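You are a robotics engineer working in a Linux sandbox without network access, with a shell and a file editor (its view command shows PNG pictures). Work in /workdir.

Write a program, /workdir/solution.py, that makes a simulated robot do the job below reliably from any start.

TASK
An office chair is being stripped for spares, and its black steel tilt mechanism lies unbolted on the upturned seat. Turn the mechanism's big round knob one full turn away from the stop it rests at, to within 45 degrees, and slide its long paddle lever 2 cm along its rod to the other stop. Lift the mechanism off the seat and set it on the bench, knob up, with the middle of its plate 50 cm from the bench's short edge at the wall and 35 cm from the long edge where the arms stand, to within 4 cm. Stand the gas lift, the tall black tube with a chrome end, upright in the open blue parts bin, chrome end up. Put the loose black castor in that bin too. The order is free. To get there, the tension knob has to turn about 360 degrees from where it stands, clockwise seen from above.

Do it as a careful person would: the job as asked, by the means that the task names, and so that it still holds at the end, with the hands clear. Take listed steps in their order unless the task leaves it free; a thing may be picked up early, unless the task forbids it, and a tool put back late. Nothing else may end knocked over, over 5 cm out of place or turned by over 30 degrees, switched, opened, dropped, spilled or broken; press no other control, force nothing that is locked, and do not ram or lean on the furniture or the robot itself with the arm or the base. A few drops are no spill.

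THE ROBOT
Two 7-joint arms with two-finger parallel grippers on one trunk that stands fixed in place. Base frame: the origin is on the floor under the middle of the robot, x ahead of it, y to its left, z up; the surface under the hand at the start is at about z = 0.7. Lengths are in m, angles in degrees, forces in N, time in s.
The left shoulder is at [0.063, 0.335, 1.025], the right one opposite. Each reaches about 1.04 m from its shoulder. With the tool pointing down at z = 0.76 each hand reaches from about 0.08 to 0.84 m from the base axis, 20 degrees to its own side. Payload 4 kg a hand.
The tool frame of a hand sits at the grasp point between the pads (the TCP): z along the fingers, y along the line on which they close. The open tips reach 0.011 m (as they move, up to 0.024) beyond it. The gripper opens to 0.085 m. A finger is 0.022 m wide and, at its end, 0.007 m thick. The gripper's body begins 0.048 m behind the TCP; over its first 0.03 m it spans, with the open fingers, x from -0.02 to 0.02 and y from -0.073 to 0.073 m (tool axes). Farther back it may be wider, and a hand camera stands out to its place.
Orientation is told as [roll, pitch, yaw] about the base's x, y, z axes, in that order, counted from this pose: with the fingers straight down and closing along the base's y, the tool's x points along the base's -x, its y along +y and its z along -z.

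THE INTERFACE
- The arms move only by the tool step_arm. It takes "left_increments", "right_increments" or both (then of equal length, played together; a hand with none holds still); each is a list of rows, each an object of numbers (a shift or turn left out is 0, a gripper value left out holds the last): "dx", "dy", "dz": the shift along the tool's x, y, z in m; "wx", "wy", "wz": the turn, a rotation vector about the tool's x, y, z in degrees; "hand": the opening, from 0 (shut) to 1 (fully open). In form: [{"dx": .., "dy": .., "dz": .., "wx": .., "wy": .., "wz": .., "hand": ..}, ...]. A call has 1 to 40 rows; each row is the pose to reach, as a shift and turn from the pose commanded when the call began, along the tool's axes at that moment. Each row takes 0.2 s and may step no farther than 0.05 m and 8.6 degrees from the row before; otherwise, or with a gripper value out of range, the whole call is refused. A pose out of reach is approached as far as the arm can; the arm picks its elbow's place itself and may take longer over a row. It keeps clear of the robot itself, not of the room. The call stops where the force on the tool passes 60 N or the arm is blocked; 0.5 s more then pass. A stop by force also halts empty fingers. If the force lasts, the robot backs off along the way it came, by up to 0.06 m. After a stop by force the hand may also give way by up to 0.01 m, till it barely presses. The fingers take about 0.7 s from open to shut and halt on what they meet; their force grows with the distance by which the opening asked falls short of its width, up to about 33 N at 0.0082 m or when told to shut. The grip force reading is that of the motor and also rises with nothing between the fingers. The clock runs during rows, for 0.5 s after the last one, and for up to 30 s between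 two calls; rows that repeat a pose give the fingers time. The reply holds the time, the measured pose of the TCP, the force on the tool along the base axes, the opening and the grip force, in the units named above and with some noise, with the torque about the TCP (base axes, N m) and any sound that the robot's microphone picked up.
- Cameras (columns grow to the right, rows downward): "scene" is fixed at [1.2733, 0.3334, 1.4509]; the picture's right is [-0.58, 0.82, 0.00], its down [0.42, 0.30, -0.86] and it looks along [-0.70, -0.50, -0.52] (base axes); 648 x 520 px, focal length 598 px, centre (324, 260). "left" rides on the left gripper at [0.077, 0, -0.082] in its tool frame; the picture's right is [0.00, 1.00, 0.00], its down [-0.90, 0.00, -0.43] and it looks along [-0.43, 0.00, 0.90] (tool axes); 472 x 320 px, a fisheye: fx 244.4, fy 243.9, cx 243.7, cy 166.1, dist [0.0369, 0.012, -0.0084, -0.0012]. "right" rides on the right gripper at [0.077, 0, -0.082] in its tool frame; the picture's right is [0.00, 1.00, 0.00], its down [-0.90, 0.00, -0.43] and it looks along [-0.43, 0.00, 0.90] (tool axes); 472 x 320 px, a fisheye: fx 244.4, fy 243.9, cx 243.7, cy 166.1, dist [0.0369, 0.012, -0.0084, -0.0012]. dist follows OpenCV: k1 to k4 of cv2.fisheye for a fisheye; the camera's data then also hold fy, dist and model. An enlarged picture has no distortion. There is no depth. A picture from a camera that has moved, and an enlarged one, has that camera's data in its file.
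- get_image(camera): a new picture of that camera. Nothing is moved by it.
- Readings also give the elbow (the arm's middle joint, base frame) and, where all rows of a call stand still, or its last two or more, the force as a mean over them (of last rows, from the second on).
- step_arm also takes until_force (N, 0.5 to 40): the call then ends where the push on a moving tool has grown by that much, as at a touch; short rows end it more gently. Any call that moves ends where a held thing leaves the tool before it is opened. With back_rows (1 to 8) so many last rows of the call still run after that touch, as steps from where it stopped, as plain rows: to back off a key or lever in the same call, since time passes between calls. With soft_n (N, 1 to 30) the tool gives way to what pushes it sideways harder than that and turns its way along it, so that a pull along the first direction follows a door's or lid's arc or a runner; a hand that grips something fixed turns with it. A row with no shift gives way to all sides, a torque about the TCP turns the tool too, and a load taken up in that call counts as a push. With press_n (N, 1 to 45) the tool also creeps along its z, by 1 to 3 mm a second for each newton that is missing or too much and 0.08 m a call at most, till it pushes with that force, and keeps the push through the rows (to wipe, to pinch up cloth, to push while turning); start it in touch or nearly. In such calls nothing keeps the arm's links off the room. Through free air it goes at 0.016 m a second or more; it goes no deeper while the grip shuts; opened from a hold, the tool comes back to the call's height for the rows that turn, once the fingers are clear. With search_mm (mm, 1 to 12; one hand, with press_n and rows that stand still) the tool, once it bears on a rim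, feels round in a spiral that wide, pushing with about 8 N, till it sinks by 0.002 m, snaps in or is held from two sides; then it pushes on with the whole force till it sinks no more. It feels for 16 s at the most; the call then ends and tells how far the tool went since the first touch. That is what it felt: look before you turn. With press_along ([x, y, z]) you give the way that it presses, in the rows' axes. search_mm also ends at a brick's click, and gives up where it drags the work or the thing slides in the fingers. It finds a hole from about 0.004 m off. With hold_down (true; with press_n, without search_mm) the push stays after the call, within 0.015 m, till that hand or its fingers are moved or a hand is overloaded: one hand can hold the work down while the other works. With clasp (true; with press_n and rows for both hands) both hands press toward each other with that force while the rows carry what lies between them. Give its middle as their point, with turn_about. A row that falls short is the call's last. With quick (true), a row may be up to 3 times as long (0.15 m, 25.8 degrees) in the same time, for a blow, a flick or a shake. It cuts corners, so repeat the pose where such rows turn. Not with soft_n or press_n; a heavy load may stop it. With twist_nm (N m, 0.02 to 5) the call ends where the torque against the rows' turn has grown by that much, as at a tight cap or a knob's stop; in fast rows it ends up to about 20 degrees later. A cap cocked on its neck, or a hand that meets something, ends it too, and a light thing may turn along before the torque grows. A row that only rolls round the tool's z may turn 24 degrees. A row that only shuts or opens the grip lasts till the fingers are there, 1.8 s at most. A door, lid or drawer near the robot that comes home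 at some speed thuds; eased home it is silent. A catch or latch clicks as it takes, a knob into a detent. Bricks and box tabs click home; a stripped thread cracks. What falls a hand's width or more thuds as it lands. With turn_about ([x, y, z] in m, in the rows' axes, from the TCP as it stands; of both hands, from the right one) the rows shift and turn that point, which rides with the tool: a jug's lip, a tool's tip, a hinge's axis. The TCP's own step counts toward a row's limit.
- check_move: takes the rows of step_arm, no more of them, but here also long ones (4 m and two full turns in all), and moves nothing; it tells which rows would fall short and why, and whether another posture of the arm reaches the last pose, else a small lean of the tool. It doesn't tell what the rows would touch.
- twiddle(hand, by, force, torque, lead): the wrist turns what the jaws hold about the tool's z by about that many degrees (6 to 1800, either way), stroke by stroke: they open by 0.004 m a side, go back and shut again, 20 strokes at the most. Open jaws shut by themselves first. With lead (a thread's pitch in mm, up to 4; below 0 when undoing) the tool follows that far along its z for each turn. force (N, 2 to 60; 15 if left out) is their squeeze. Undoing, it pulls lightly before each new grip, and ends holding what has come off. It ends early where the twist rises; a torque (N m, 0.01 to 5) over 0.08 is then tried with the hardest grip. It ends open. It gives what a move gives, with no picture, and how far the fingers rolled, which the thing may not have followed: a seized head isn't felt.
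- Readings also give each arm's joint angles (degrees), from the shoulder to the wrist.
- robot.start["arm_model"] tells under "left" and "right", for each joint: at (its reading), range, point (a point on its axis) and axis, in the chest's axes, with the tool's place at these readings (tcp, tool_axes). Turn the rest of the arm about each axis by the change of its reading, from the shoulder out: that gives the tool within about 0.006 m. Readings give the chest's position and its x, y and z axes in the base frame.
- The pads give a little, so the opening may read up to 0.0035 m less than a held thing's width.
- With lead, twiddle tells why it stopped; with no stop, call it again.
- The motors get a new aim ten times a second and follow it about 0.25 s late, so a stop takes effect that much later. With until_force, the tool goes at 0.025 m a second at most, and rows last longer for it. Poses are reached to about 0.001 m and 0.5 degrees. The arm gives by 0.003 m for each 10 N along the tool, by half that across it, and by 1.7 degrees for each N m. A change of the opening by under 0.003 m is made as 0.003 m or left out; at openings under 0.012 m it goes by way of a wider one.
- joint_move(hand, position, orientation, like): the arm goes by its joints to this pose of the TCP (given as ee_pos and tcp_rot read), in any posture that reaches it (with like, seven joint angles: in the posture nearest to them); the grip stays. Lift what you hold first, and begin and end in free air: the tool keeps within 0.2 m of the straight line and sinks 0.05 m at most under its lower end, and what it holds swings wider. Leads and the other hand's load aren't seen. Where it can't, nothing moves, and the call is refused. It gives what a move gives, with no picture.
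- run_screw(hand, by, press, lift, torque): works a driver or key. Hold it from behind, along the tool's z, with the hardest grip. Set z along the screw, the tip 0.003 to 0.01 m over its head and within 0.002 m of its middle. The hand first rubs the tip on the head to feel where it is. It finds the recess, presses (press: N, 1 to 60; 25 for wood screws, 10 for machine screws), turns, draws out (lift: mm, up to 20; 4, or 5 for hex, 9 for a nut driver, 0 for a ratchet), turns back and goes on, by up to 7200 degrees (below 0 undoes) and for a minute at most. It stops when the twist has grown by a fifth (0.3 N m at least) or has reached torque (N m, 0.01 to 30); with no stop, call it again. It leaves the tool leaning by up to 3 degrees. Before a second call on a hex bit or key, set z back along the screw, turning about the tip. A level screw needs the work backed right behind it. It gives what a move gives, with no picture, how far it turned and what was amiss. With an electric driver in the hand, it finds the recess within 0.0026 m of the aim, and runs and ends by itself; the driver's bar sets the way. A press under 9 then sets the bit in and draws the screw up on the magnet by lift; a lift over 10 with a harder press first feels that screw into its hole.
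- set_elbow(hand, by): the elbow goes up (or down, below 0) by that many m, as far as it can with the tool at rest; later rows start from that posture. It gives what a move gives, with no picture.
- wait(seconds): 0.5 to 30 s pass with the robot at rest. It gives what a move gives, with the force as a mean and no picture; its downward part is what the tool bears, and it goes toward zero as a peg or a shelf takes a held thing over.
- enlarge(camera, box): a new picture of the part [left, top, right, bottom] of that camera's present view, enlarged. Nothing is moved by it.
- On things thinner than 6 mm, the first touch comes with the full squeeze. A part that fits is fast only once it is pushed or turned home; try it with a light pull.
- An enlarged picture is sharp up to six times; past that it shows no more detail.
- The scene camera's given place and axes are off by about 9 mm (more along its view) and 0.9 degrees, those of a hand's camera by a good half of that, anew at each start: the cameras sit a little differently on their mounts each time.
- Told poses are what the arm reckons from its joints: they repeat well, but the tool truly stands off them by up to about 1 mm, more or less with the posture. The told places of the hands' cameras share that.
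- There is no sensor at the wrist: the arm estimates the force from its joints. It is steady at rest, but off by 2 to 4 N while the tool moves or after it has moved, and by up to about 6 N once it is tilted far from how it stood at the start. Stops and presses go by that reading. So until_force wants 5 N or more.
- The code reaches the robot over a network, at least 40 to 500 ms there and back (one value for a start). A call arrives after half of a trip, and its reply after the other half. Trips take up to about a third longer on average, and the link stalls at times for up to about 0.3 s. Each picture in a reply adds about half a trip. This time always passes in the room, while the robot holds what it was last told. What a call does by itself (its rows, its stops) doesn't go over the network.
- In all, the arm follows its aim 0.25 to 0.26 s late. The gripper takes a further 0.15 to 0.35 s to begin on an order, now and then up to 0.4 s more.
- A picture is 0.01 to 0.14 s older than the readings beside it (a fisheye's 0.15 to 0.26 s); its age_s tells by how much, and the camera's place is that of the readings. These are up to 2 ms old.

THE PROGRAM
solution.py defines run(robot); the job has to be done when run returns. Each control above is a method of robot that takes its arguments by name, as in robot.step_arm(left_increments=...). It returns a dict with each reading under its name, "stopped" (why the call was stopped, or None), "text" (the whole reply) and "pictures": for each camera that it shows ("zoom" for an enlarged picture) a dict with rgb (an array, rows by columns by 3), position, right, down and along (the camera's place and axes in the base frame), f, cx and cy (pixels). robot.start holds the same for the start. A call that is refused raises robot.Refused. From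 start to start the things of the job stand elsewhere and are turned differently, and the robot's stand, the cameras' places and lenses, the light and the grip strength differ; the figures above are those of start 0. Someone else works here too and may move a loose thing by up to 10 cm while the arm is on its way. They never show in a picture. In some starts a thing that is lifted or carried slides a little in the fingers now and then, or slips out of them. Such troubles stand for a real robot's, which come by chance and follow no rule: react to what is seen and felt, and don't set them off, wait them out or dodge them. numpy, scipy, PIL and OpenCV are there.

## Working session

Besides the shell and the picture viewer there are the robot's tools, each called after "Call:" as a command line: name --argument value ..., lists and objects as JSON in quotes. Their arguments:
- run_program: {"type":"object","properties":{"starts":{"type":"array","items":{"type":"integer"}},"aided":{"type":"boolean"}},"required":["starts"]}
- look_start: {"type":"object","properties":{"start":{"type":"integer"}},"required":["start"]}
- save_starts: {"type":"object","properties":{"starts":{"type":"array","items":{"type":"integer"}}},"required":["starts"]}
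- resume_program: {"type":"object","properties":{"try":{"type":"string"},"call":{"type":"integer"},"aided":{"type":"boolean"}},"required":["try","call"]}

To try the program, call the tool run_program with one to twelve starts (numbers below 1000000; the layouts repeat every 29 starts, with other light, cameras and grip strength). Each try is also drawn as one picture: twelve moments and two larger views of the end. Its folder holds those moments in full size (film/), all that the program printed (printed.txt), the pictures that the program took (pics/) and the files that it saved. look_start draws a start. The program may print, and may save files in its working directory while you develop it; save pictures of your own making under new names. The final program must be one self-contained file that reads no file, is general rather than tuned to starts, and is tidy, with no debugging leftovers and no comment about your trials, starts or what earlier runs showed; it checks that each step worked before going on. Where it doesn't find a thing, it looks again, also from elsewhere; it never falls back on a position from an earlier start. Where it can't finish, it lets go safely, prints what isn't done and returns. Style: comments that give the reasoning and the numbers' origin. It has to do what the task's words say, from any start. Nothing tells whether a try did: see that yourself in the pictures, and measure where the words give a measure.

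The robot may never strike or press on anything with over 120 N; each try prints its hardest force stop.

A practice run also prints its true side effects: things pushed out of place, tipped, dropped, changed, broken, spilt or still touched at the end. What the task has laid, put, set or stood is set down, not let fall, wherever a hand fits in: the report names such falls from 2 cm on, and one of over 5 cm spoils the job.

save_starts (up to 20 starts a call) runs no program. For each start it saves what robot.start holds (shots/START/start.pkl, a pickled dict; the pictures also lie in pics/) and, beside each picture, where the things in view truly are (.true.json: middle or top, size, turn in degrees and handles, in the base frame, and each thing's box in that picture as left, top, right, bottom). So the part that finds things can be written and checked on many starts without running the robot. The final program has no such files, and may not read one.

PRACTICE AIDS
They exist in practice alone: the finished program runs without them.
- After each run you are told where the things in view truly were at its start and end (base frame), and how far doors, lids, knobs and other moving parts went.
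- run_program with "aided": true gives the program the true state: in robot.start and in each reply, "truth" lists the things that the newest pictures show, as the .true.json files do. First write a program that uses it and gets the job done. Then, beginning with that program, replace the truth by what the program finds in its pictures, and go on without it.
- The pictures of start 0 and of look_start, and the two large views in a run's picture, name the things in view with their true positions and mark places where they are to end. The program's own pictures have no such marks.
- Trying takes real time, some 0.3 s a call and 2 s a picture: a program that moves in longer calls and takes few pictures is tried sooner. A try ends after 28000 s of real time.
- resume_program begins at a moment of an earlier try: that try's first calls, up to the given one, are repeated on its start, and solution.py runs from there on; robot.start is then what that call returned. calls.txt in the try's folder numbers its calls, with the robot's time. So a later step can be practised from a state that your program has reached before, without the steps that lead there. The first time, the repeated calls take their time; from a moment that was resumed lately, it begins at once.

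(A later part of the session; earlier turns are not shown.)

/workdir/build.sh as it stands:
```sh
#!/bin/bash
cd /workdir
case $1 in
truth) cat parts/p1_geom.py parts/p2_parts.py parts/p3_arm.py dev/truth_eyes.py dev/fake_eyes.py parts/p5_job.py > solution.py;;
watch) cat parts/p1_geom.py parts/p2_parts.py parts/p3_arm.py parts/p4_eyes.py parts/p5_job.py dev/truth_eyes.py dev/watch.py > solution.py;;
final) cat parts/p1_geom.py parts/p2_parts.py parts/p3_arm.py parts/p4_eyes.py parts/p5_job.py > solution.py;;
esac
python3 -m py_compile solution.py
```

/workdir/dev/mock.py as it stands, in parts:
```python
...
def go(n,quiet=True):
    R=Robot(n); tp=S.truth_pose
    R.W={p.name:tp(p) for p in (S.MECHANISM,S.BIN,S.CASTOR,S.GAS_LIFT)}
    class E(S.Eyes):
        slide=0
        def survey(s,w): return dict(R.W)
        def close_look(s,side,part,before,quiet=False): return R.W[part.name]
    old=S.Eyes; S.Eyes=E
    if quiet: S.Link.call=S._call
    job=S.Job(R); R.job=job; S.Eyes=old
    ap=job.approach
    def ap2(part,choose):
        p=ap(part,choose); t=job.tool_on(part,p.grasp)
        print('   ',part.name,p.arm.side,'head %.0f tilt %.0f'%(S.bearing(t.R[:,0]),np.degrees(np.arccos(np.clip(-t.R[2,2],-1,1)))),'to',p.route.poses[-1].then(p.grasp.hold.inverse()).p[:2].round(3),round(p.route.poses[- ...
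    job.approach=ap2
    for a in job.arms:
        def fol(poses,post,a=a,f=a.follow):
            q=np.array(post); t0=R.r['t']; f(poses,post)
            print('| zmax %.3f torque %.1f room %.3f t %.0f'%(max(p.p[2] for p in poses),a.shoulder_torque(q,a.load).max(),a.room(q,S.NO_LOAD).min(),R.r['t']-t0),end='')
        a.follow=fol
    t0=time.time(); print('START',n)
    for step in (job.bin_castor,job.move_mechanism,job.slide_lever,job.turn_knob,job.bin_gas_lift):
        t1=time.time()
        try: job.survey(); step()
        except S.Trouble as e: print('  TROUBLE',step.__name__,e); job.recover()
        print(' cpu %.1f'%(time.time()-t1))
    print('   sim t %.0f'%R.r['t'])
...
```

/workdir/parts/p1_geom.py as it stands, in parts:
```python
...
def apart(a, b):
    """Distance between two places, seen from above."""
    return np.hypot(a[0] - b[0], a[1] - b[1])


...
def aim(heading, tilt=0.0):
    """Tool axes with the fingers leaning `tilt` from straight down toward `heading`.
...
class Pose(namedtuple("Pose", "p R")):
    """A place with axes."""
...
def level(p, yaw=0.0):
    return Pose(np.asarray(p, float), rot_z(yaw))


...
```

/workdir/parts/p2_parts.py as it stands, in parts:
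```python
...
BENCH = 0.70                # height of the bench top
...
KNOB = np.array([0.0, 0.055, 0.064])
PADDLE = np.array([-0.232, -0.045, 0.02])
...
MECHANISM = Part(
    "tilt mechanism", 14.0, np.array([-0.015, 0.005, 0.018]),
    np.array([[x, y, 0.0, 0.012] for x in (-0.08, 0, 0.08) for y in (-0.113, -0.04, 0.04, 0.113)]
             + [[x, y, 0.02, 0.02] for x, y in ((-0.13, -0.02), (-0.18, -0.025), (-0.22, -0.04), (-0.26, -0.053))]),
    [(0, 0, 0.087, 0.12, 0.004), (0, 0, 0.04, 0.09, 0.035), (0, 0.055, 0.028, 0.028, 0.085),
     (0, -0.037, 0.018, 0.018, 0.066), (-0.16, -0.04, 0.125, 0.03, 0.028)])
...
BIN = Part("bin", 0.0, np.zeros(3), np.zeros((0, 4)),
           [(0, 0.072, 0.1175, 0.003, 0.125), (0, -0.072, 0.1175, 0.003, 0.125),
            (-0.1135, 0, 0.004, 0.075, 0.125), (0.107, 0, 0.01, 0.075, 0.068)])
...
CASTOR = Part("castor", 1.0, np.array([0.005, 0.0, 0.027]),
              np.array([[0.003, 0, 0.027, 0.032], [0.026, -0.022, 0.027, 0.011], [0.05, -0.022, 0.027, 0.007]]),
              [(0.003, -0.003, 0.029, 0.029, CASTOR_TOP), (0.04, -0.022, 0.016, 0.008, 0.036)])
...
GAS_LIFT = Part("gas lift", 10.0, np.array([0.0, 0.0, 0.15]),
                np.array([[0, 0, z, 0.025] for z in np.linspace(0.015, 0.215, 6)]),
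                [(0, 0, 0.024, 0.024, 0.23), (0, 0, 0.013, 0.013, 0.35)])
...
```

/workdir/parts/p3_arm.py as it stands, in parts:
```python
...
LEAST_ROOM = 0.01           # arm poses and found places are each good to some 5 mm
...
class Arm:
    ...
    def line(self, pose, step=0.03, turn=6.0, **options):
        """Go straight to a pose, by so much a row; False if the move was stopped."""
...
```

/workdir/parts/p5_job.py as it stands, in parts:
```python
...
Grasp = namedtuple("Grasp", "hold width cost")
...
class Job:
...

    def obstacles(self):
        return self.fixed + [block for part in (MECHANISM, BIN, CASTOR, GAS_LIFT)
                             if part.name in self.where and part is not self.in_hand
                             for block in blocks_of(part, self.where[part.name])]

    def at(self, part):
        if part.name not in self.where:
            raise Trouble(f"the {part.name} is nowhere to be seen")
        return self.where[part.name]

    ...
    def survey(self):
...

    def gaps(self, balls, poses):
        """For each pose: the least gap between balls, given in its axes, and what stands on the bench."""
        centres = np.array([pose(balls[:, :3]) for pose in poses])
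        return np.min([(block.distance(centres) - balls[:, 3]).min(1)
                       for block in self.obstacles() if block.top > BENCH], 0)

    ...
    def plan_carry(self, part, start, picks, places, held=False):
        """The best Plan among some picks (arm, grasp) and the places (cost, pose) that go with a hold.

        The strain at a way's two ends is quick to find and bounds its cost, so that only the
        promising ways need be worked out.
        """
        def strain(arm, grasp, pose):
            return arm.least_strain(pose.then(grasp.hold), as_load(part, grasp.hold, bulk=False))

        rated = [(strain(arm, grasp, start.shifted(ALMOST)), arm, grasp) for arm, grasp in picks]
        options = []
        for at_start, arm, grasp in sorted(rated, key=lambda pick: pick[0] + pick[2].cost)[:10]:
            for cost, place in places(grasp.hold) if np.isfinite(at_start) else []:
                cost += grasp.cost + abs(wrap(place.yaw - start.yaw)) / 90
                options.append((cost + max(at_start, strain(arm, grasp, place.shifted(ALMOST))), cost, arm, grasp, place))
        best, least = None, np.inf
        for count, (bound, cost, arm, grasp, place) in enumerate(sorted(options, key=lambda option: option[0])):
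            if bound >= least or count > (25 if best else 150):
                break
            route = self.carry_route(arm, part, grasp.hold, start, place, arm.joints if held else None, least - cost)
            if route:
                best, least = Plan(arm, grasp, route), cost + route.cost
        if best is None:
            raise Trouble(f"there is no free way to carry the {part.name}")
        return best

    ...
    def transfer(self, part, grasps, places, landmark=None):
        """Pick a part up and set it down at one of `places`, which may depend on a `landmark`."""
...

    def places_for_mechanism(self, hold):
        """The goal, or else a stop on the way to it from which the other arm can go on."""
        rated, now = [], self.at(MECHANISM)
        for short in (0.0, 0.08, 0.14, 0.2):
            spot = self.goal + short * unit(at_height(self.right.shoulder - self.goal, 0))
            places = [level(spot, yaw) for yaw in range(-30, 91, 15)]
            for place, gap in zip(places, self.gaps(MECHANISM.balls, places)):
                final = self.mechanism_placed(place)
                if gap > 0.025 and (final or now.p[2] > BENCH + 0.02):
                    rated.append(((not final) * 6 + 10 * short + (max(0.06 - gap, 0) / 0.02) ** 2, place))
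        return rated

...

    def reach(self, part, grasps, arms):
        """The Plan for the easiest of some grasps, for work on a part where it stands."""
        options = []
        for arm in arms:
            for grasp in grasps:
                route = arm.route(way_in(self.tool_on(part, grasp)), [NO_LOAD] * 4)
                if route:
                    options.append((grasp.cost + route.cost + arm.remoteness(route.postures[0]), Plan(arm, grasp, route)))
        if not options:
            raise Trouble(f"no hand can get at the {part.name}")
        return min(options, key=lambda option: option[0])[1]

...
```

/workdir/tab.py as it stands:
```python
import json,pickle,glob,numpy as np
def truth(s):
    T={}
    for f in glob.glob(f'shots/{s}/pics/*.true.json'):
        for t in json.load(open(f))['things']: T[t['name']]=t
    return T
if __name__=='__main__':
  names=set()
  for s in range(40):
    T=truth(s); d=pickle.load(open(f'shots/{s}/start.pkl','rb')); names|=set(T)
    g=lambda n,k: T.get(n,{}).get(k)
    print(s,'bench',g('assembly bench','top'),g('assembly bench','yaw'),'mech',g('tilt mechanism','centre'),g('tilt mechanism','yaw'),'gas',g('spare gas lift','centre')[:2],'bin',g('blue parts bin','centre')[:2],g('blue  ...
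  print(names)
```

```bash
cd /workdir; python3 - <<'E'
s=open('/workdir/parts/p5_job.py').read()
old=s[s.index("    def places_for_mechanism"):s.index("    def reach(")]
new='''    def room_at_paddle(self, poses):
        """Whether a hand could get at the paddle; a ball of its size stands in for it."""
        return self.gaps(np.array([[*PADDLE[:2] - [0.01, 0], 0.1, 0.065]]), poses, but=MECHANISM) > LEAST_ROOM

    def places_for_mechanism(self):
        """The goal and, for the heavy lift off the seat, also stops on the way to it."""
        on_seat = self.at(MECHANISM).p[2] > BENCH + 0.02
        shifts = [(x, y) for x in (-0.08, -0.04, 0, 0.04, 0.08) for y in (0, -0.04, -0.08, -0.12, -0.16)]
        places = [level(self.goal + [x, y, 0], yaw) for x, y in shifts for yaw in range(-30, 91, 10)]
        gaps = self.gaps(MECHANISM.balls, places, but=MECHANISM)
        final = self.room_at_paddle(places) & [apart(place.p, self.goal) < 0.001 for place in places]
        return [(6 * (not done) + (max(0.05 - gap, 0) / 0.015) ** 2, place)
                for place, gap, done in zip(places, gaps, final) if gap > 0.02 and (done or on_seat)]

    def move_mechanism(self):
        # The jaws take the knob along a line that passes (nearly) over the centre of mass, 17
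        # degrees off the plate's long axis; otherwise the plate swings down about that line.
        # A flat hand keeps the arm's own weight nearer to the shoulder.
        turns = [(aim(heading + side, tilt), abs(heading + 17) / 3 + tilt / 50)
                 for heading in (-17, -12, -7) for side in (0, 180) for tilt in (0, 30, 55, 65, 74, 80)]
        grasps = [Grasp(Pose(KNOB - 0.004 * R[:, 2], R), 0.057, cost) for R, cost in turns]
        for _ in range(3):
            now = self.at(MECHANISM)
            if apart(now.p, self.goal) < 0.022 and self.room_at_paddle([now])[0]:
                return
            places = self.places_for_mechanism()
            self.transfer(MECHANISM, grasps, lambda hold: places)
            self.survey()

'''
s=s.replace(old,new)
s=s.replace('''    def obstacles(self):
        return self.fixed + [block for part in (MECHANISM, BIN, CASTOR, GAS_LIFT)
                             if part.name in self.where and part is not self.in_hand
''','''    def obstacles(self, but=None):
        return self.fixed + [block for part in (MECHANISM, BIN, CASTOR, GAS_LIFT)
                             if part.name in self.where and part is not self.in_hand and part is not but
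''')
s=s.replace("def gaps(self, balls, poses):","def gaps(self, balls, poses, but=None):").replace("for block in self.obstacles() if block.top > BENCH], 0)","for block in self.obstacles(but) if block.top > BENCH], 0)")
s=s.replace("[:10]:\n            for cost, place","[:12]:\n            for cost, place")
open('/workdir/parts/p5_job.py','w').write(s)
s=open('/workdir/dev/mock.py').read()
s=s.replace("    for step in (job.bin_castor,job.move_mechanism,job.slide_lever,job.turn_knob,job.bin_gas_lift):","    import os\n    if os.environ.get('M'): R.W[S.CASTOR.name]=R.W[S.BIN.name]\n    for step in (job.move_mechanism,job.slide_lever) if os.environ.get('M') else (job.bin_castor,job.move_mechanism,job.slide_lever,job.turn_knob,job.bin_gas_lift):")
open('/workdir/dev/mock.py','w').write(s)
E
./build.sh truth; export M=1; (python3 dev/mock.py $(seq 0 14) > /tmp/a.txt 2>&1 & python3 dev/mock.py $(seq 15 28) > /tmp/b.txt 2>&1; wait); cat /tmp/a.txt /tmp/b.txt | grep -v "sim t" | sed 's/tilt mechanism//g' | paste - - - | cut -c1-270
```

```text
START 0	     right head -17 tilt 80 to [0.598 0.3  ] 80 cost 3.7 | zmax 0.879 torque 32.9 room 0.045 t 12 cpu 9.9	     right head -78 tilt 0 to [0.598 0.3  ] 80 cost 5.5  cpu 0.1
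START 1	     right head -17 tilt 80 to [0.598 0.35 ] 80 cost 8.5 | zmax 0.879 torque 34.1 room 0.035 t 16 cpu 12.2	     right head -78 tilt 0 to [0.598 0.35 ] 80 cost 5.6  cpu 0.1
START 2	     right head -12 tilt 80 to [0.648 0.35 ] 60 cost 17.4 | zmax 0.879 torque 37.0 room 0.035 t 14 cpu 20.2	     right head -98 tilt 0 to [0.648 0.35 ] 60 cost 5.5  cpu 0.1
START 3	     right head -17 tilt 65 to [0.598 0.3  ] 80 cost 4.4 | zmax 0.880 torque 33.1 room 0.044 t 10 cpu 8.1	     right head -78 tilt 0 to [0.598 0.3  ] 80 cost 5.5  cpu 0.1
START 4	     right head -12 tilt 80 to [0.648 0.3  ] 50 cost 9.1 | zmax 0.879 torque 34.7 room 0.017 t 8 cpu 20.0	     right head -108 tilt 0 to [0.648 0.3  ] 50 cost 5.4  cpu 0.1
START 5	     right head -17 tilt 74 to [0.598 0.35 ] 80 cost 10.1 | zmax 0.879 torque 34.4 room 0.040 t 15 cpu 11.5	     right head -78 tilt 0 to [0.598 0.35 ] 80 cost 5.6  cpu 0.1
START 6	     right head -17 tilt 65 to [0.548 0.3  ] 80 cost 3.7 | zmax 0.880 torque 33.1 room 0.041 t 12 cpu 5.6	     right head -78 tilt 0 to [0.548 0.3  ] 80 cost 5.3  cpu 0.2
START 7	     right head -17 tilt 80 to [0.598 0.35 ] 80 cost 8.5 | zmax 0.879 torque 34.1 room 0.033 t 16 cpu 11.8	     right head -78 tilt 0 to [0.598 0.35 ] 80 cost 5.6  cpu 0.1
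START 8	     right head -17 tilt 74 to [0.598 0.35 ] 70 cost 10.5 | zmax 0.879 torque 34.0 room 0.020 t 10 cpu 17.3	     right head -88 tilt 0 to [0.598 0.35 ] 70 cost 5.5  cpu 0.1
START 9	     right head -17 tilt 65 to [0.548 0.3  ] 90 cost 3.3 | zmax 0.880 torque 33.1 room 0.050 t 14 cpu 13.9	     right head -68 tilt 0 to [0.548 0.3  ] 90 cost 5.5  cpu 0.2
START 10	     right head -17 tilt 80 to [0.598 0.35 ] 80 cost 8.5 | zmax 0.879 torque 34.1 room 0.034 t 16 cpu 11.6	     right head -78 tilt 0 to [0.598 0.35 ] 80 cost 5.6  cpu 0.1
START 11	     right head -17 tilt 80 to [0.598 0.35 ] 80 cost 8.5 | zmax 0.879 torque 34.1 room 0.034 t 15 cpu 13.9	     right head -78 tilt 0 to [0.598 0.35 ] 80 cost 5.6  cpu 0.1
START 12	     right head -17 tilt 65 to [0.548 0.3  ] 90 cost 3.3 | zmax 0.880 torque 33.1 room 0.050 t 14 cpu 11.6	     right head -68 tilt 0 to [0.548 0.3  ] 90 cost 5.5  cpu 0.1
START 13	     right head -12 tilt 65 to [0.678 0.24 ] 50 cost 8.9 | zmax 0.880 torque 34.5 room 0.034 t 10     left head 33 tilt 0 to [0.598 0.4  ] 60 cost 2.6 | zmax 0.823 torque 32.3 room 0.082 t 7 cpu 34.1	     right head -98 tilt 0 to [0.598 0.4  ] 60 cost 5.5  cpu 
START 14	     right head -17 tilt 74 to [0.678 0.23 ] 50 cost 4.5 | zmax 0.879 torque 32.9 room 0.042 t 10     left head 33 tilt 0 to [0.598 0.35 ] 70 cost 2.6 | zmax 0.823 torque 32.4 room 0.082 t 7 cpu 19.6	     right head -88 tilt 0 to [0.598 0.35 ] 70 cost 5.5  cpu 
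START 15	     right head -17 tilt 55 to [0.508 0.31 ] 90 cost 3.9 | zmax 0.880 torque 32.9 room 0.044 t 12     left head -107 tilt 0 to [0.548 0.35 ] 90 cost 2.4 | zmax 0.823 torque 24.6 room 0.082 t 7 cpu 11.2	     left head -68 tilt 0 to [0.548 0.35 ] 90 cost 5.2  cpu
START 16	     right head -17 tilt 65 to [0.598 0.3  ] 80 cost 4.5 | zmax 0.880 torque 33.1 room 0.045 t 10 cpu 10.0	     right head -78 tilt 0 to [0.598 0.3  ] 80 cost 5.5  cpu 0.1
START 17	     right head -17 tilt 74 to [0.598 0.35 ] 70 cost 10.5 | zmax 0.879 torque 34.0 room 0.020 t 12 cpu 10.9	     right head -88 tilt 0 to [0.598 0.35 ] 70 cost 5.5  cpu 0.1
START 18	     left head -17 tilt 80 to [0.548 0.4  ] 0 cost 9.3 | zmax 0.879 torque 35.6 room 0.051 t 17 cpu 18.9	     left head -158 tilt 25 to [0.548 0.4  ] 0 cost 5.1  cpu 0.0
START 19	     right head -17 tilt 80 to [0.648 0.3  ] 50 cost 11.3 | zmax 0.879 torque 35.5 room 0.014 t 8 cpu 15.0	     right head -108 tilt 0 to [0.648 0.3  ] 50 cost 5.4  cpu 0.1
START 20	     right head -17 tilt 74 to [0.638 0.23 ] 50 cost 3.9 | zmax 0.879 torque 32.8 room 0.042 t 8     left head 33 tilt 0 to [0.598 0.35 ] 60 cost 2.6 | zmax 0.823 torque 30.3 room 0.083 t 7 cpu 17.0	     right head -98 tilt 0 to [0.598 0.35 ] 60 cost 5.4  cpu 0
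START 21	     right head -17 tilt 74 to [0.548 0.35 ] 90 cost 7.7 | zmax 0.879 torque 33.6 room 0.036 t 15 cpu 13.6	     right head -68 tilt 0 to [0.548 0.35 ] 90 cost 5.6  cpu 0.1
START 22	     right head -17 tilt 55 to [0.508 0.31 ] 90 cost 3.9 | zmax 0.880 torque 32.9 room 0.044 t 12     left head -107 tilt 0 to [0.548 0.35 ] 90 cost 2.4 | zmax 0.823 torque 24.6 room 0.083 t 7 cpu 11.9	     left head -68 tilt 0 to [0.548 0.35 ] 90 cost 5.2  cpu
START 23	     right head -12 tilt 80 to [0.648 0.3  ] 50 cost 9.2 | zmax 0.879 torque 34.7 room 0.017 t 8 cpu 20.0	     right head -108 tilt 0 to [0.648 0.3  ] 50 cost 5.4  cpu 0.1
START 24	     right head -17 tilt 65 to [0.598 0.35 ] 80 cost 14.4 | zmax 0.880 torque 35.2 room 0.044 t 15 cpu 23.5	     right head -78 tilt 0 to [0.598 0.35 ] 80 cost 5.6  cpu 0.1
START 25	     right head -17 tilt 80 to [0.548 0.35 ] 90 cost 6.0 | zmax 0.879 torque 33.2 room 0.035 t 14 cpu 17.6	     right head -68 tilt 0 to [0.548 0.35 ] 90 cost 5.6  cpu 0.1
START 26	     right head -17 tilt 55 to [0.508 0.28 ] 70 cost 3.6 | zmax 0.880 torque 33.1 room 0.036 t 10     left head 33 tilt 0 to [0.548 0.4  ] 60 cost 2.5 | zmax 0.823 torque 27.6 room 0.082 t 7 cpu 18.1	     left head 82 tilt 0 to [0.548 0.4  ] 60 cost 5.0  cpu 0.
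START 27	     right head -17 tilt 74 to [0.638 0.28 ] 60 cost 7.9 | zmax 0.879 torque 34.2 room 0.032 t 10     left head 43 tilt 0 to [0.598 0.4  ] 60 cost 2.6 | zmax 0.823 torque 29.9 room 0.083 t 7 cpu 32.1	     right head -98 tilt 0 to [0.598 0.4  ] 60 cost 5.5  cpu 
START 28	     right head -17 tilt 55 to [0.468 0.32 ] 90 cost 3.7 | zmax 0.880 torque 33.1 room 0.043 t 12     left head -107 tilt 0 to [0.548 0.4  ] 90 cost 2.4 | zmax 0.823 torque 24.8 room 0.080 t 7 cpu 20.2	     left head -68 tilt 0 to [0.548 0.4  ] 90 cost 5.2  cpu
```

```bash
cd /workdir; ls; ls parts dev runs; cat build.sh; wc -l parts/* dev/*; cat parts/p1_geom.py parts/p2_parts.py
```

```text
__pycache__
build.sh
dev
mont.py
parts
pics
pr.sh
runs
shots
showp.py
solution.py
sp.py
start0
tab.py
dev:
arm.py
arm_.py
cam.py
e1.py
e2.py
e3.py
e4.py
e5.py
fake_eyes.py
lib0.py
lib1.py
mock.py
rect.py
t1.py
truth_eyes.py

parts:
p1_geom.py
p2_parts.py
p3_arm.py
p5_job.py

runs:
002_start1
004_start0
005_start0
006_start15
007_start2
008_start2
009_start0
009_start1
#!/bin/bash
cd /workdir
case $1 in
truth) cat parts/p1_geom.py parts/p2_parts.py parts/p3_arm.py dev/truth_eyes.py dev/fake_eyes.py parts/p5_job.py > solution.py;;
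watch) cat parts/p1_geom.py parts/p2_parts.py parts/p3_arm.py parts/p4_eyes.py parts/p5_job.py dev/truth_eyes.py dev/watch.py > solution.py;;
final) cat parts/p1_geom.py parts/p2_parts.py parts/p3_arm.py parts/p4_eyes.py parts/p5_job.py > solution.py;;
esac
python3 -m py_compile solution.py
  123 parts/p1_geom.py
   43 parts/p2_parts.py
  314 parts/p3_arm.py
  353 parts/p5_job.py
   29 dev/arm.py
   28 dev/arm_.py
   27 dev/cam.py
   26 dev/e1.py
   34 dev/e2.py
   26 dev/e3.py
   32 dev/e4.py
   33 dev/e5.py
   44 dev/fake_eyes.py
   47 dev/lib0.py
   71 dev/lib1.py
   68 dev/mock.py
   15 dev/rect.py
   22 dev/t1.py
   44 dev/truth_eyes.py
 1379 total
"""Strip an office chair for spares with two arms.

Order of work: castor into the bin, tilt mechanism onto the bench, lever, knob, gas lift into
the bin.  The gas lift goes last because, once it stands in the bin, it is in the way of the
hand that brings the castor and of the arm that swings the mechanism across.

Lengths are in m, angles in degrees, forces in N; places are in the robot's base frame.
"""
from collections import namedtuple

import cv2
import numpy as np
from scipy import ndimage, optimize
from scipy.spatial import distance
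from scipy.spatial.transform import Rotation


class Trouble(Exception):
    """A step did not work; the caller looks again and has another go."""


# ------------------------------------------------------------------------------- geometry

UP = np.array([0.0, 0.0, 1.0])
TOOL_AT_ZERO = np.diag([-1.0, 1.0, -1.0])      # the tool's axes at roll = pitch = yaw = 0


def plane_turn(angle, i, j):
    """Rotation matrices (any leading shape) that turn axis i toward axis j."""
    a = np.radians(np.asarray(angle, float))
    R = np.zeros(a.shape + (3, 3)) + np.eye(3)
    R[..., i, i] = R[..., j, j] = np.cos(a)
    R[..., j, i] = np.sin(a)
    R[..., i, j] = -np.sin(a)
    return R


def rot_z(angle):
    return plane_turn(angle, 0, 1)


def rot_y(angle):
    return plane_turn(angle, 2, 0)


def wrap(angle, period=360.0):
    return (angle + period / 2) % period - period / 2


def bearing(v):
    v = np.asarray(v)
    return np.degrees(np.arctan2(v[..., 1], v[..., 0]))


def toward(angle):
    return rot_z(angle)[..., 0]


def unit(v):
    return v / np.linalg.norm(v, axis=-1, keepdims=True)


def apart(a, b):
    """Distance between two places, seen from above."""
    return np.hypot(a[0] - b[0], a[1] - b[1])


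def at_height(p, z):
    return np.array([p[0], p[1], z])


def aim(heading, tilt=0.0):
    """Tool axes with the fingers leaning `tilt` from straight down toward `heading`.

    The jaws close level and across the heading; the camera is on the heading's side, which is
    on top when the tool leans.
    """
    return rot_z(heading) @ rot_y(-tilt) @ rot_z(180) @ TOOL_AT_ZERO


class Pose(namedtuple("Pose", "p R")):
    """A place with axes."""

    def __call__(self, local):
        return np.asarray(local, float) @ self.R.T + self.p

    def local(self, points):
        return (np.asarray(points, float) - self.p) @ self.R

    def then(self, other):
        """The pose that is `other` in this one's axes."""
        return Pose(self(other.p), self.R @ other.R)

    def inverse(self):
        return Pose(-self.p @ self.R, self.R.T)

    def shifted(self, by):
        return Pose(self.p + by, self.R)

    def nudged(self, step):
        """Shifted by step[:3] and turned by the rotation vector step[3:] (base axes, rad)."""
        return Pose(self.p + step[:3], Rotation.from_rotvec(step[3:]).as_matrix() @ self.R)

    @property
    def yaw(self):
        return bearing(self.R[:, 0])

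    @property
    def tilt(self):
        return np.degrees(np.arccos(np.clip(self.R[2, 2], -1, 1)))


def level(p, yaw=0.0):
    return Pose(np.asarray(p, float), rot_z(yaw))


class Block(namedtuple("Block", "pose half top")):
    """An obstacle: an upright box of half-sizes `half` that reaches up to the height `top`."""

    def distance(self, points):
        aside = np.abs(self.pose.local(points)[..., :2]) - self.half
        out = np.concatenate([aside, points[..., 2:] - self.top], axis=-1)
        return np.linalg.norm(np.maximum(out, 0), axis=-1) + np.minimum(out.max(-1), 0)


# ------------------------------------------------------------------------------- the parts

BENCH = 0.70                # height of the bench top

# Each part has its own axes, with the origin under its middle and z up.
#   balls:  x, y, z, radius; they cover what may hit something while the part is carried
#   blocks: x, y, half x, half y, top; they cover it where it stands
Part = namedtuple("Part", "name weight centre balls blocks")

# The mechanism's y points from its socket to its knob; its lever sticks out toward -x.
KNOB = np.array([0.0, 0.055, 0.064])
PADDLE = np.array([-0.232, -0.045, 0.02])
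LEVER_TRAVEL = 0.02
MECHANISM = Part(
    "tilt mechanism", 14.0, np.array([-0.015, 0.005, 0.018]),
    np.array([[x, y, 0.0, 0.012] for x in (-0.08, 0, 0.08) for y in (-0.113, -0.04, 0.04, 0.113)]
             + [[x, y, 0.02, 0.02] for x, y in ((-0.13, -0.02), (-0.18, -0.025), (-0.22, -0.04), (-0.26, -0.053))]),
    [(0, 0, 0.087, 0.12, 0.004), (0, 0, 0.04, 0.09, 0.035), (0, 0.055, 0.028, 0.028, 0.085),
     (0, -0.037, 0.018, 0.018, 0.066), (-0.16, -0.04, 0.125, 0.03, 0.028)])

# The bin's x points to its low front.
BIN_FLOOR = 0.005
BIN = Part("bin", 0.0, np.zeros(3), np.zeros((0, 4)),
           [(0, 0.072, 0.1175, 0.003, 0.125), (0, -0.072, 0.1175, 0.003, 0.125),
            (-0.1135, 0, 0.004, 0.075, 0.125), (0.107, 0, 0.01, 0.075, 0.068)])

# The castor lies on the side of a wheel, with the axle on z and the stem along x.
CASTOR_TOP = 0.054
CASTOR = Part("castor", 1.0, np.array([0.005, 0.0, 0.027]),
              np.array([[0.003, 0, 0.027, 0.032], [0.026, -0.022, 0.027, 0.011], [0.05, -0.022, 0.027, 0.007]]),
              [(0.003, -0.003, 0.029, 0.029, CASTOR_TOP), (0.04, -0.022, 0.016, 0.008, 0.036)])

GAS_LIFT_TOP = 0.345
GAS_LIFT = Part("gas lift", 10.0, np.array([0.0, 0.0, 0.15]),
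                np.array([[0, 0, z, 0.025] for z in np.linspace(0.015, 0.215, 6)]),
                [(0, 0, 0.024, 0.024, 0.23), (0, 0, 0.013, 0.013, 0.35)])


def blocks_of(part, pose):
    return [Block(level(pose([x, y, 0]), pose.yaw), np.array([half_x, half_y]), pose.p[2] + top)
            for x, y, half_x, half_y, top in part.blocks]
```

```bash
cd /workdir; cat parts/p3_arm.py
```

```text
# ------------------------------------------------------------------------------- the arms

UPPER_ARM, FOREARM, HAND = 0.4208, 0.3143, 0.3095     # joint 2 - joint 4 - joint 6 - TCP (arm_model)
JOINT_SIGNS = {"left": np.array([-1, 1, 1, 1, 1, 1, 1]), "right": np.array([1, 1, -1, 1, -1, 1, -1])}
FULL_OPENING = 0.085

# The arm's own masses (kg) and where they sit: shares of the upper arm, of the forearm and of
# the hand.  They are the data sheet's for this make of arm and gripper.
LINK_MASSES = np.array([[1.164, 0.24, 0, 0], [1.164, 0.78, 0, 0], [0.93, 1, 0.24, 0],
                        [0.678, 1, 0.87, 0], [0.678, 1, 1, 0.15], [0.5, 1, 1, 0.44],
                        [1.1, 1, 1, 0.69]])
# Joint 2 is rated 39 N m, of which these masses and a load may take 36 before it stalls.  The
# 4 kg payload therefore holds near the body only: at arm's length 1.4 kg is all it bears.
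SHOULDER_STALL = 36.2

# Balls (x, y, z, radius in tool axes) that cover wrist, gripper, fingers and cameras.
HAND_BALLS = np.array([[0, 0, -0.31, 0.055], [0, 0, -0.25, 0.05], [0, 0, -0.19, 0.045],
                       [0, 0, -0.145, 0.043], [0, 0, -0.11, 0.038], [0, 0, -0.07, 0.023],
                       [0.045, 0, -0.15, 0.035], [0.081, 0, -0.092, 0.021],
                       [0, 0.053, -0.07, 0.02], [0, -0.053, -0.07, 0.02],
                       [0, 0.052, -0.03, 0.016], [0, -0.052, -0.03, 0.016],
                       [0, 0.045, 0.0, 0.013], [0, -0.045, 0.0, 0.013]])
LINK_RADIUS = 0.052
LEAST_ROOM = 0.01           # arm poses and found places are each good to some 5 mm

Load = namedtuple("Load", "weight centre balls")       # what a hand carries, in tool axes
Route = namedtuple("Route", "poses postures cost")     # cost: that of its most strained posture
NO_LOAD = Load(0.0, np.zeros(3), np.zeros((0, 4)))


class Link:
    """The connection to the robot; it keeps the newest readings."""

    def __init__(self, robot):
        self.robot = robot
        self.readings = dict(robot.start)

    def call(self, control, **arguments):
        try:
            reply = getattr(self.robot, control)(**arguments)
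        except self.robot.Refused as refusal:
            raise Trouble(f"{control} was refused: {refusal}") from refusal
        self.readings.update(reply)
        return reply


class Arm:
    """One arm: its readings, its moves and a model to plan its postures with.

    `obstacles` is a function that gives the Blocks to keep clear of.
    """

    def __init__(self, link, side, obstacles):
        self.link, self.side, self.obstacles = link, side, obstacles
        model = link.readings["arm_model"][side]
        first, second = np.array(model["point"][:2]) + link.readings["chest position"]
        self.shoulder = at_height(first, second[2])
        self.limits = np.array(model["range"]) + [6, -6]      # spare for the model's error
        self.signs = JOINT_SIGNS[side]
        self.other = None
        self.target = self.pose         # rows count from the commanded pose, not the measured
        self.load = NO_LOAD

    def reading(self, name):
        return np.array(self.link.readings[f"{self.side}_{name}"], float)

    @property
    def pose(self):
        turn = Rotation.from_euler("xyz", self.reading("tcp_rot"), degrees=True)
        return Pose(self.reading("ee_pos"), turn.as_matrix() @ TOOL_AT_ZERO)

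    @property
    def joints(self):
        return self.reading("joint angles")

    @property
    def opening(self):
        return float(self.reading("grip_width"))

    # -- the model: a ball joint at shoulder and wrist (true to about 0.012 m at the elbow)

    def chain(self, q):
        """Upper arm, forearm and hand as vectors (n, 3, 3), and the tool's axes, for joints q."""
        a = (np.atleast_2d(q) * self.signs).T
        upper = rot_z(a[0]) @ rot_y(a[1])
        fore = upper @ rot_z(a[2]) @ rot_y(a[3])
        tool = fore @ rot_z(a[4]) @ rot_y(a[5]) @ rot_z(a[6] + 180)
        return np.stack([UPPER_ARM * upper[..., 2], FOREARM * fore[..., 2], HAND * tool[..., 2]], 1), tool

    def postures(self, pose):
        """All joint angles that give this pose, with the elbow swung round in steps of 7.5."""
        span = pose.p - HAND * pose.R[:, 2] - self.shoulder
        length = np.linalg.norm(span)
        if not 0.25 < length < UPPER_ARM + FOREARM - 0.008:
            return np.zeros((0, 7))
        axis = span / length
        along = (UPPER_ARM ** 2 - FOREARM ** 2 + length ** 2) / (2 * length)
        above = unit(UP - axis[2] * axis)
        swing = np.radians(np.arange(-120, 121, 7.5))[:, None]
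        elbow = along * axis + np.sqrt(UPPER_ARM ** 2 - along ** 2) * (
            np.cos(swing) * above + np.sin(swing) * np.cross(above, axis))
        frame, angles = np.eye(3), []
        for direction in (unit(elbow), unit(span - elbow), pose.R[:, 2] + 0 * elbow):
            seen = (direction[:, None] @ frame)[:, 0]
            angles += [bearing(seen), np.degrees(np.arccos(np.clip(seen[:, 2], -1, 1)))]
            frame = frame @ rot_z(angles[-2]) @ rot_y(angles[-1])
        q = np.stack(angles + [bearing(-pose.R[:, 0] @ frame)], 1)
        # The wrist can also bend the other way, with the joints beside it turned half round.
        q = np.vstack([q, q * [1, 1, 1, 1, 1, -1, 1] + [0, 0, 0, 0, 180, 0, 180]])
        q = wrap(q * self.signs)
        return q[((q > self.limits[:, 0]) & (q < self.limits[:, 1])).all(1)]

    def balls(self, q, load):
        """Centres (n, k, 3) and radii (k) of the balls that cover the arm and its load."""
        links, tool = self.chain(q)
        shares = [[s, 0, 0] for s in np.linspace(0.15, 1, 8)] + [[1, s, 0] for s in np.linspace(0.15, 0.85, 5)]
        hand = np.vstack([HAND_BALLS, load.balls])
        tips = links.sum(1)[:, None] + hand[:, :3] @ tool.transpose(0, 2, 1)
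        centres = self.shoulder + np.concatenate([np.array(shares) @ links, tips], 1)
        return centres, np.r_[np.full(len(shares), LINK_RADIUS), hand[:, 3]]

    def room(self, q, load):
        """The least gap between arm or load and the obstacles, the other arm or its own upper part."""
        centres, radii = self.balls(q, load)
        gap = np.min([block.distance(centres) for block in self.obstacles()], 0)
        others, other_radii = self.other.balls(self.other.joints, self.other.load)
        between = distance.cdist(centres.reshape(-1, 3), others[0]) - other_radii
        # The robot refuses moves that bring its own parts close, hence 0.03 m more between them.
        gap = np.minimum(gap, between.min(1).reshape(gap.shape) - 0.03)
        column = Block(level(self.shoulder), np.zeros(2), self.shoulder[2]).distance(centres[:, 10:])
        upper = np.linalg.norm(centres[:, 10:] - centres[:, 2:3], axis=-1)
        gap[:, 10:] = np.minimum(gap[:, 10:], np.minimum(column, upper) - LINK_RADIUS - 0.03)
        return (gap - radii).min(1)

    def shoulder_torque(self, q, load):
        """Gravity's torque on joint 2.  It falls when the elbow swings sideways, since only the
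        reach in the upper arm's own direction counts; joint 3 takes the rest."""
        links, tool = self.chain(q)
        moment = 9.81 * (LINK_MASSES[:, 0] @ LINK_MASSES[:, 1:]) @ links
        moment = moment + load.weight * (links.sum(1) + tool @ load.centre)
        return np.abs((moment * toward(np.atleast_2d(q)[:, 0] * self.signs[0])).sum(1))

    def strain(self, q, load):
        """How bad each posture is: near obstacles, heavy on joint 2 or low at the elbow."""
        if not len(q):
            return np.zeros(0)
        room, torque = self.room(q, load), self.shoulder_torque(q, load)
        elbow = self.chain(q)[0][:, 0, 2]
        cost = (np.maximum(0.06 - room, 0) / 0.02) ** 2 + np.maximum(torque - 32, 0) ** 2 + 3 * (UPPER_ARM - elbow)
        return np.where((room > LEAST_ROOM) & (torque < SHOULDER_STALL + 1), cost, np.inf)

    def remoteness(self, q):
        return (((q - self.joints) / 90) ** 2).sum(-1)

    def least_strain(self, pose, load):
        return self.strain(self.postures(pose), load).min(initial=np.inf)

    def route(self, poses, loads, first=None):
        """The best Route through closely spaced poses, or None; `first` is a posture to lead on from."""
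        stages = [] if first is None else [(first[None], [0.0], None)]
        total = np.zeros(1)
        for pose, load in zip(poses, loads):
            q = self.postures(pose)
            strain = self.strain(q, load)
            q, strain = q[np.isfinite(strain)], strain[np.isfinite(strain)]
            cost, origin = strain, None
            if len(q) and stages:
                jump = np.abs(q[:, None] - stages[-1][0])
                ways = total + np.where(jump.max(-1) < 45, ((jump / 25) ** 2).sum(-1), np.inf)
                origin, cost = ways.argmin(1), cost + ways.min(1)
            elif len(q):
                cost = cost + self.remoteness(q)
            if not np.isfinite(cost).any():
                return None
            stages.append((q, strain, origin))
            total = cost
        index, postures, worst = total.argmin(), [], 0.0
        for q, strain, origin in reversed(stages):
            postures.append(q[index])
            worst = max(worst, strain[index])
            index = None if origin is None else origin[index]
        return Route(poses, postures[::-1][-len(poses):], worst)

    def clear_between(self, first, last):
        """For pairs of postures: whether the arm is free while all joints run evenly between."""
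        first, last = np.broadcast_arrays(np.atleast_2d(first), np.atleast_2d(last))
        share = np.linspace(0, 1, 17)[:, None, None]
        q = (first + share * (last - first)).reshape(-1, 7)
        room = self.room(q, self.load).reshape(17, -1)
        tool = self.chain(q)[0].sum(1).reshape(17, -1, 3)
        # Past 0.2 m of stray or 0.05 m of sag joint_move would pick some other way, unchecked.
        stray = np.linalg.norm(tool - tool[0] - share * (tool[-1] - tool[0]), axis=-1).max(0)
        sag = np.minimum(tool[0, :, 2], tool[-1, :, 2]) - tool[..., 2].min(0)
        wanted = np.minimum(0.03, np.minimum(room[0], room[-1]) - 0.003)
        return (room.min(0) > wanted) & (stray < 0.15) & (sag < 0.035)

    # -- moves

    def finish(self, reply, target):
        """Note what is commanded now; True if the move ran to its end."""
        reached = not reply["stopped"] and np.linalg.norm(self.pose.p - target.p) < 0.025
        self.target = target if reached else self.pose
        return reached

    def swing(self, pose, q):
        """Go by the joints to a pose, in the posture q."""
        angles = Rotation.from_matrix(pose.R @ TOOL_AT_ZERO).as_euler("xyz", degrees=True)
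        reply = self.link.call("joint_move", hand=self.side, position=pose.p.tolist(),
                               orientation=angles.tolist(), like=np.asarray(q).tolist())
        if not self.finish(reply, pose):
            raise Trouble(f"the {self.side} arm stopped short: {reply['stopped']}")

    @property
    def wrist_roll(self):
        return self.joints[6] * self.signs[6]

    def roll(self, angle):
        """Turn the last joint alone; above 0 is clockwise, looking along the fingers."""
        self.swing(Pose(self.target.p, self.target.R @ rot_z(angle)), self.joints + np.eye(7)[6] * self.signs * angle)

    def follow(self, poses, postures):
        """Go along a route in as few swings as keep the tool within 0.008 m and 3 degrees of it."""
        done = -1
        while done < len(poses) - 1:
            here, reach = (self.joints if done < 0 else postures[done]), done + 1
            for last in range(done + 2, len(poses)):
                q = here + np.linspace(0, 1, 41)[:, None] * (postures[last] - here)
                links, tool = self.chain(q)
                wanted_links, wanted_tool = self.chain(np.array(postures[done + 1:last]))
                miss = np.linalg.norm(links.sum(1)[:, None] - wanted_links.sum(1), axis=-1) / 0.008
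                lean = np.linalg.norm(tool[:, None] - wanted_tool, axis=-2).max(-1) / np.radians(3)
                worst = self.shoulder_torque(np.array([here, *postures[done + 1:last + 1]]), self.load).max()
                if (np.maximum(miss, lean).min(0).max() > 1 or self.room(q[4:], self.load).min() < LEAST_ROOM
                        or self.shoulder_torque(q, self.load).max() > max(worst, SHOULDER_STALL - 2)):
                    break
                reach = last
            self.swing(poses[reach], postures[reach])
            done = reach

    def easiest(self, pose, count):
        """The few postures for a pose that are least strained and nearest to the present one."""
        q = self.postures(pose)
        cost = self.strain(q, self.load) + self.remoteness(q)
        return q[[i for i in np.argsort(cost)[:count] if np.isfinite(cost[i])]]

    def travel(self, pose, posture=None):
        """Go through free air to a pose: directly, or else by way of one or two other postures."""
        goals = self.easiest(pose, 8) if posture is None else np.atleast_2d(posture)
        if not len(goals):
            raise Trouble(f"the {self.side} arm has no free posture for {pose.p.round(2)}")
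        direct = self.clear_between(self.joints, goals)
        if direct.any():
            return self.swing(pose, goals[direct.argmax()])
        for q in self.detour(self.joints, goals[0]):
            links, tool = self.chain(q)
            self.swing(Pose(self.shoulder + links[0].sum(0), tool[0]), q)
        return self.swing(pose, goals[0])

    def detour(self, first, last):
        """Postures, drawn at random round the direct way, through which the way is free."""
        dice = np.random.default_rng(0)

        def length(a, b):
            return np.linalg.norm((a - b) * [2, 2, 1.5, 1.5, 1, 1, 0.5], axis=-1)

        for spread in (12, 25, 40):
            q = first + dice.random((700, 1)) * (last - first) + dice.normal(0, spread, (700, 7))
            q = q[((q > self.limits[:, 0]) & (q < self.limits[:, 1])).all(1)]
            q = q[self.room(q, self.load) > 0.045]
            q = q[np.argsort(length(first, q) + length(q, last))[:150]]
            if not len(q):
                continue
            out, home = self.clear_between(first, q), self.clear_between(q, last)
            if (out & home).any():
                return [q[(out & home).argmax()]]
            pairs = np.array([(a, b) for a in q[out][:15] for b in q[home][:15]])
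            if len(pairs):
                free = pairs[self.clear_between(pairs[:, 0], pairs[:, 1])]
                if len(free):
                    return free[(length(first, free[:, 0]) + length(*free.swapaxes(0, 1))
                                 + length(free[:, 1], last)).argmin()]
        raise Trouble(f"the {self.side} arm finds no free way")

    def line(self, pose, step=0.03, turn=6.0, **options):
        """Go straight to a pose, by so much a row; False if the move was stopped."""
        while True:
            start = self.target
            whole = np.r_[start.local(pose.p), Rotation.from_matrix(start.R.T @ pose.R).as_rotvec(degrees=True)]
            count = max(1, int(np.ceil(max(np.linalg.norm(whole[:3]) / step, np.linalg.norm(whole[3:]) / turn))))
            rows = np.outer(np.arange(1, min(count, 40) + 1) / count, whole)      # 40 rows a call
            reply = self.link.call("step_arm", **options, **{
                f"{self.side}_increments": [dict(zip(("dx", "dy", "dz", "wx", "wy", "wz"), row))
                                            for row in rows.tolist()]})
            end = Pose(start(rows[-1, :3]), start.R @ Rotation.from_rotvec(rows[-1, 3:], degrees=True).as_matrix())
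            if not self.finish(reply, end):
                return False
            if count <= 40:
                return True

    def go(self, pose, **options):
        """Like line, for a move that nothing should stop."""
        if not self.line(pose, **options):
            raise Trouble(f"the {self.side} arm stopped short: {self.link.readings['stopped']}")

    def grip(self, opening):
        rows = [{"hand": min(1.0, opening / FULL_OPENING)}]
        self.finish(self.link.call("step_arm", **{f"{self.side}_increments": rows}), self.target)

    def force(self):
        """The force on the tool, as a mean at rest."""
        self.link.call("wait", seconds=0.6)
        return self.reading("contact_force")
```

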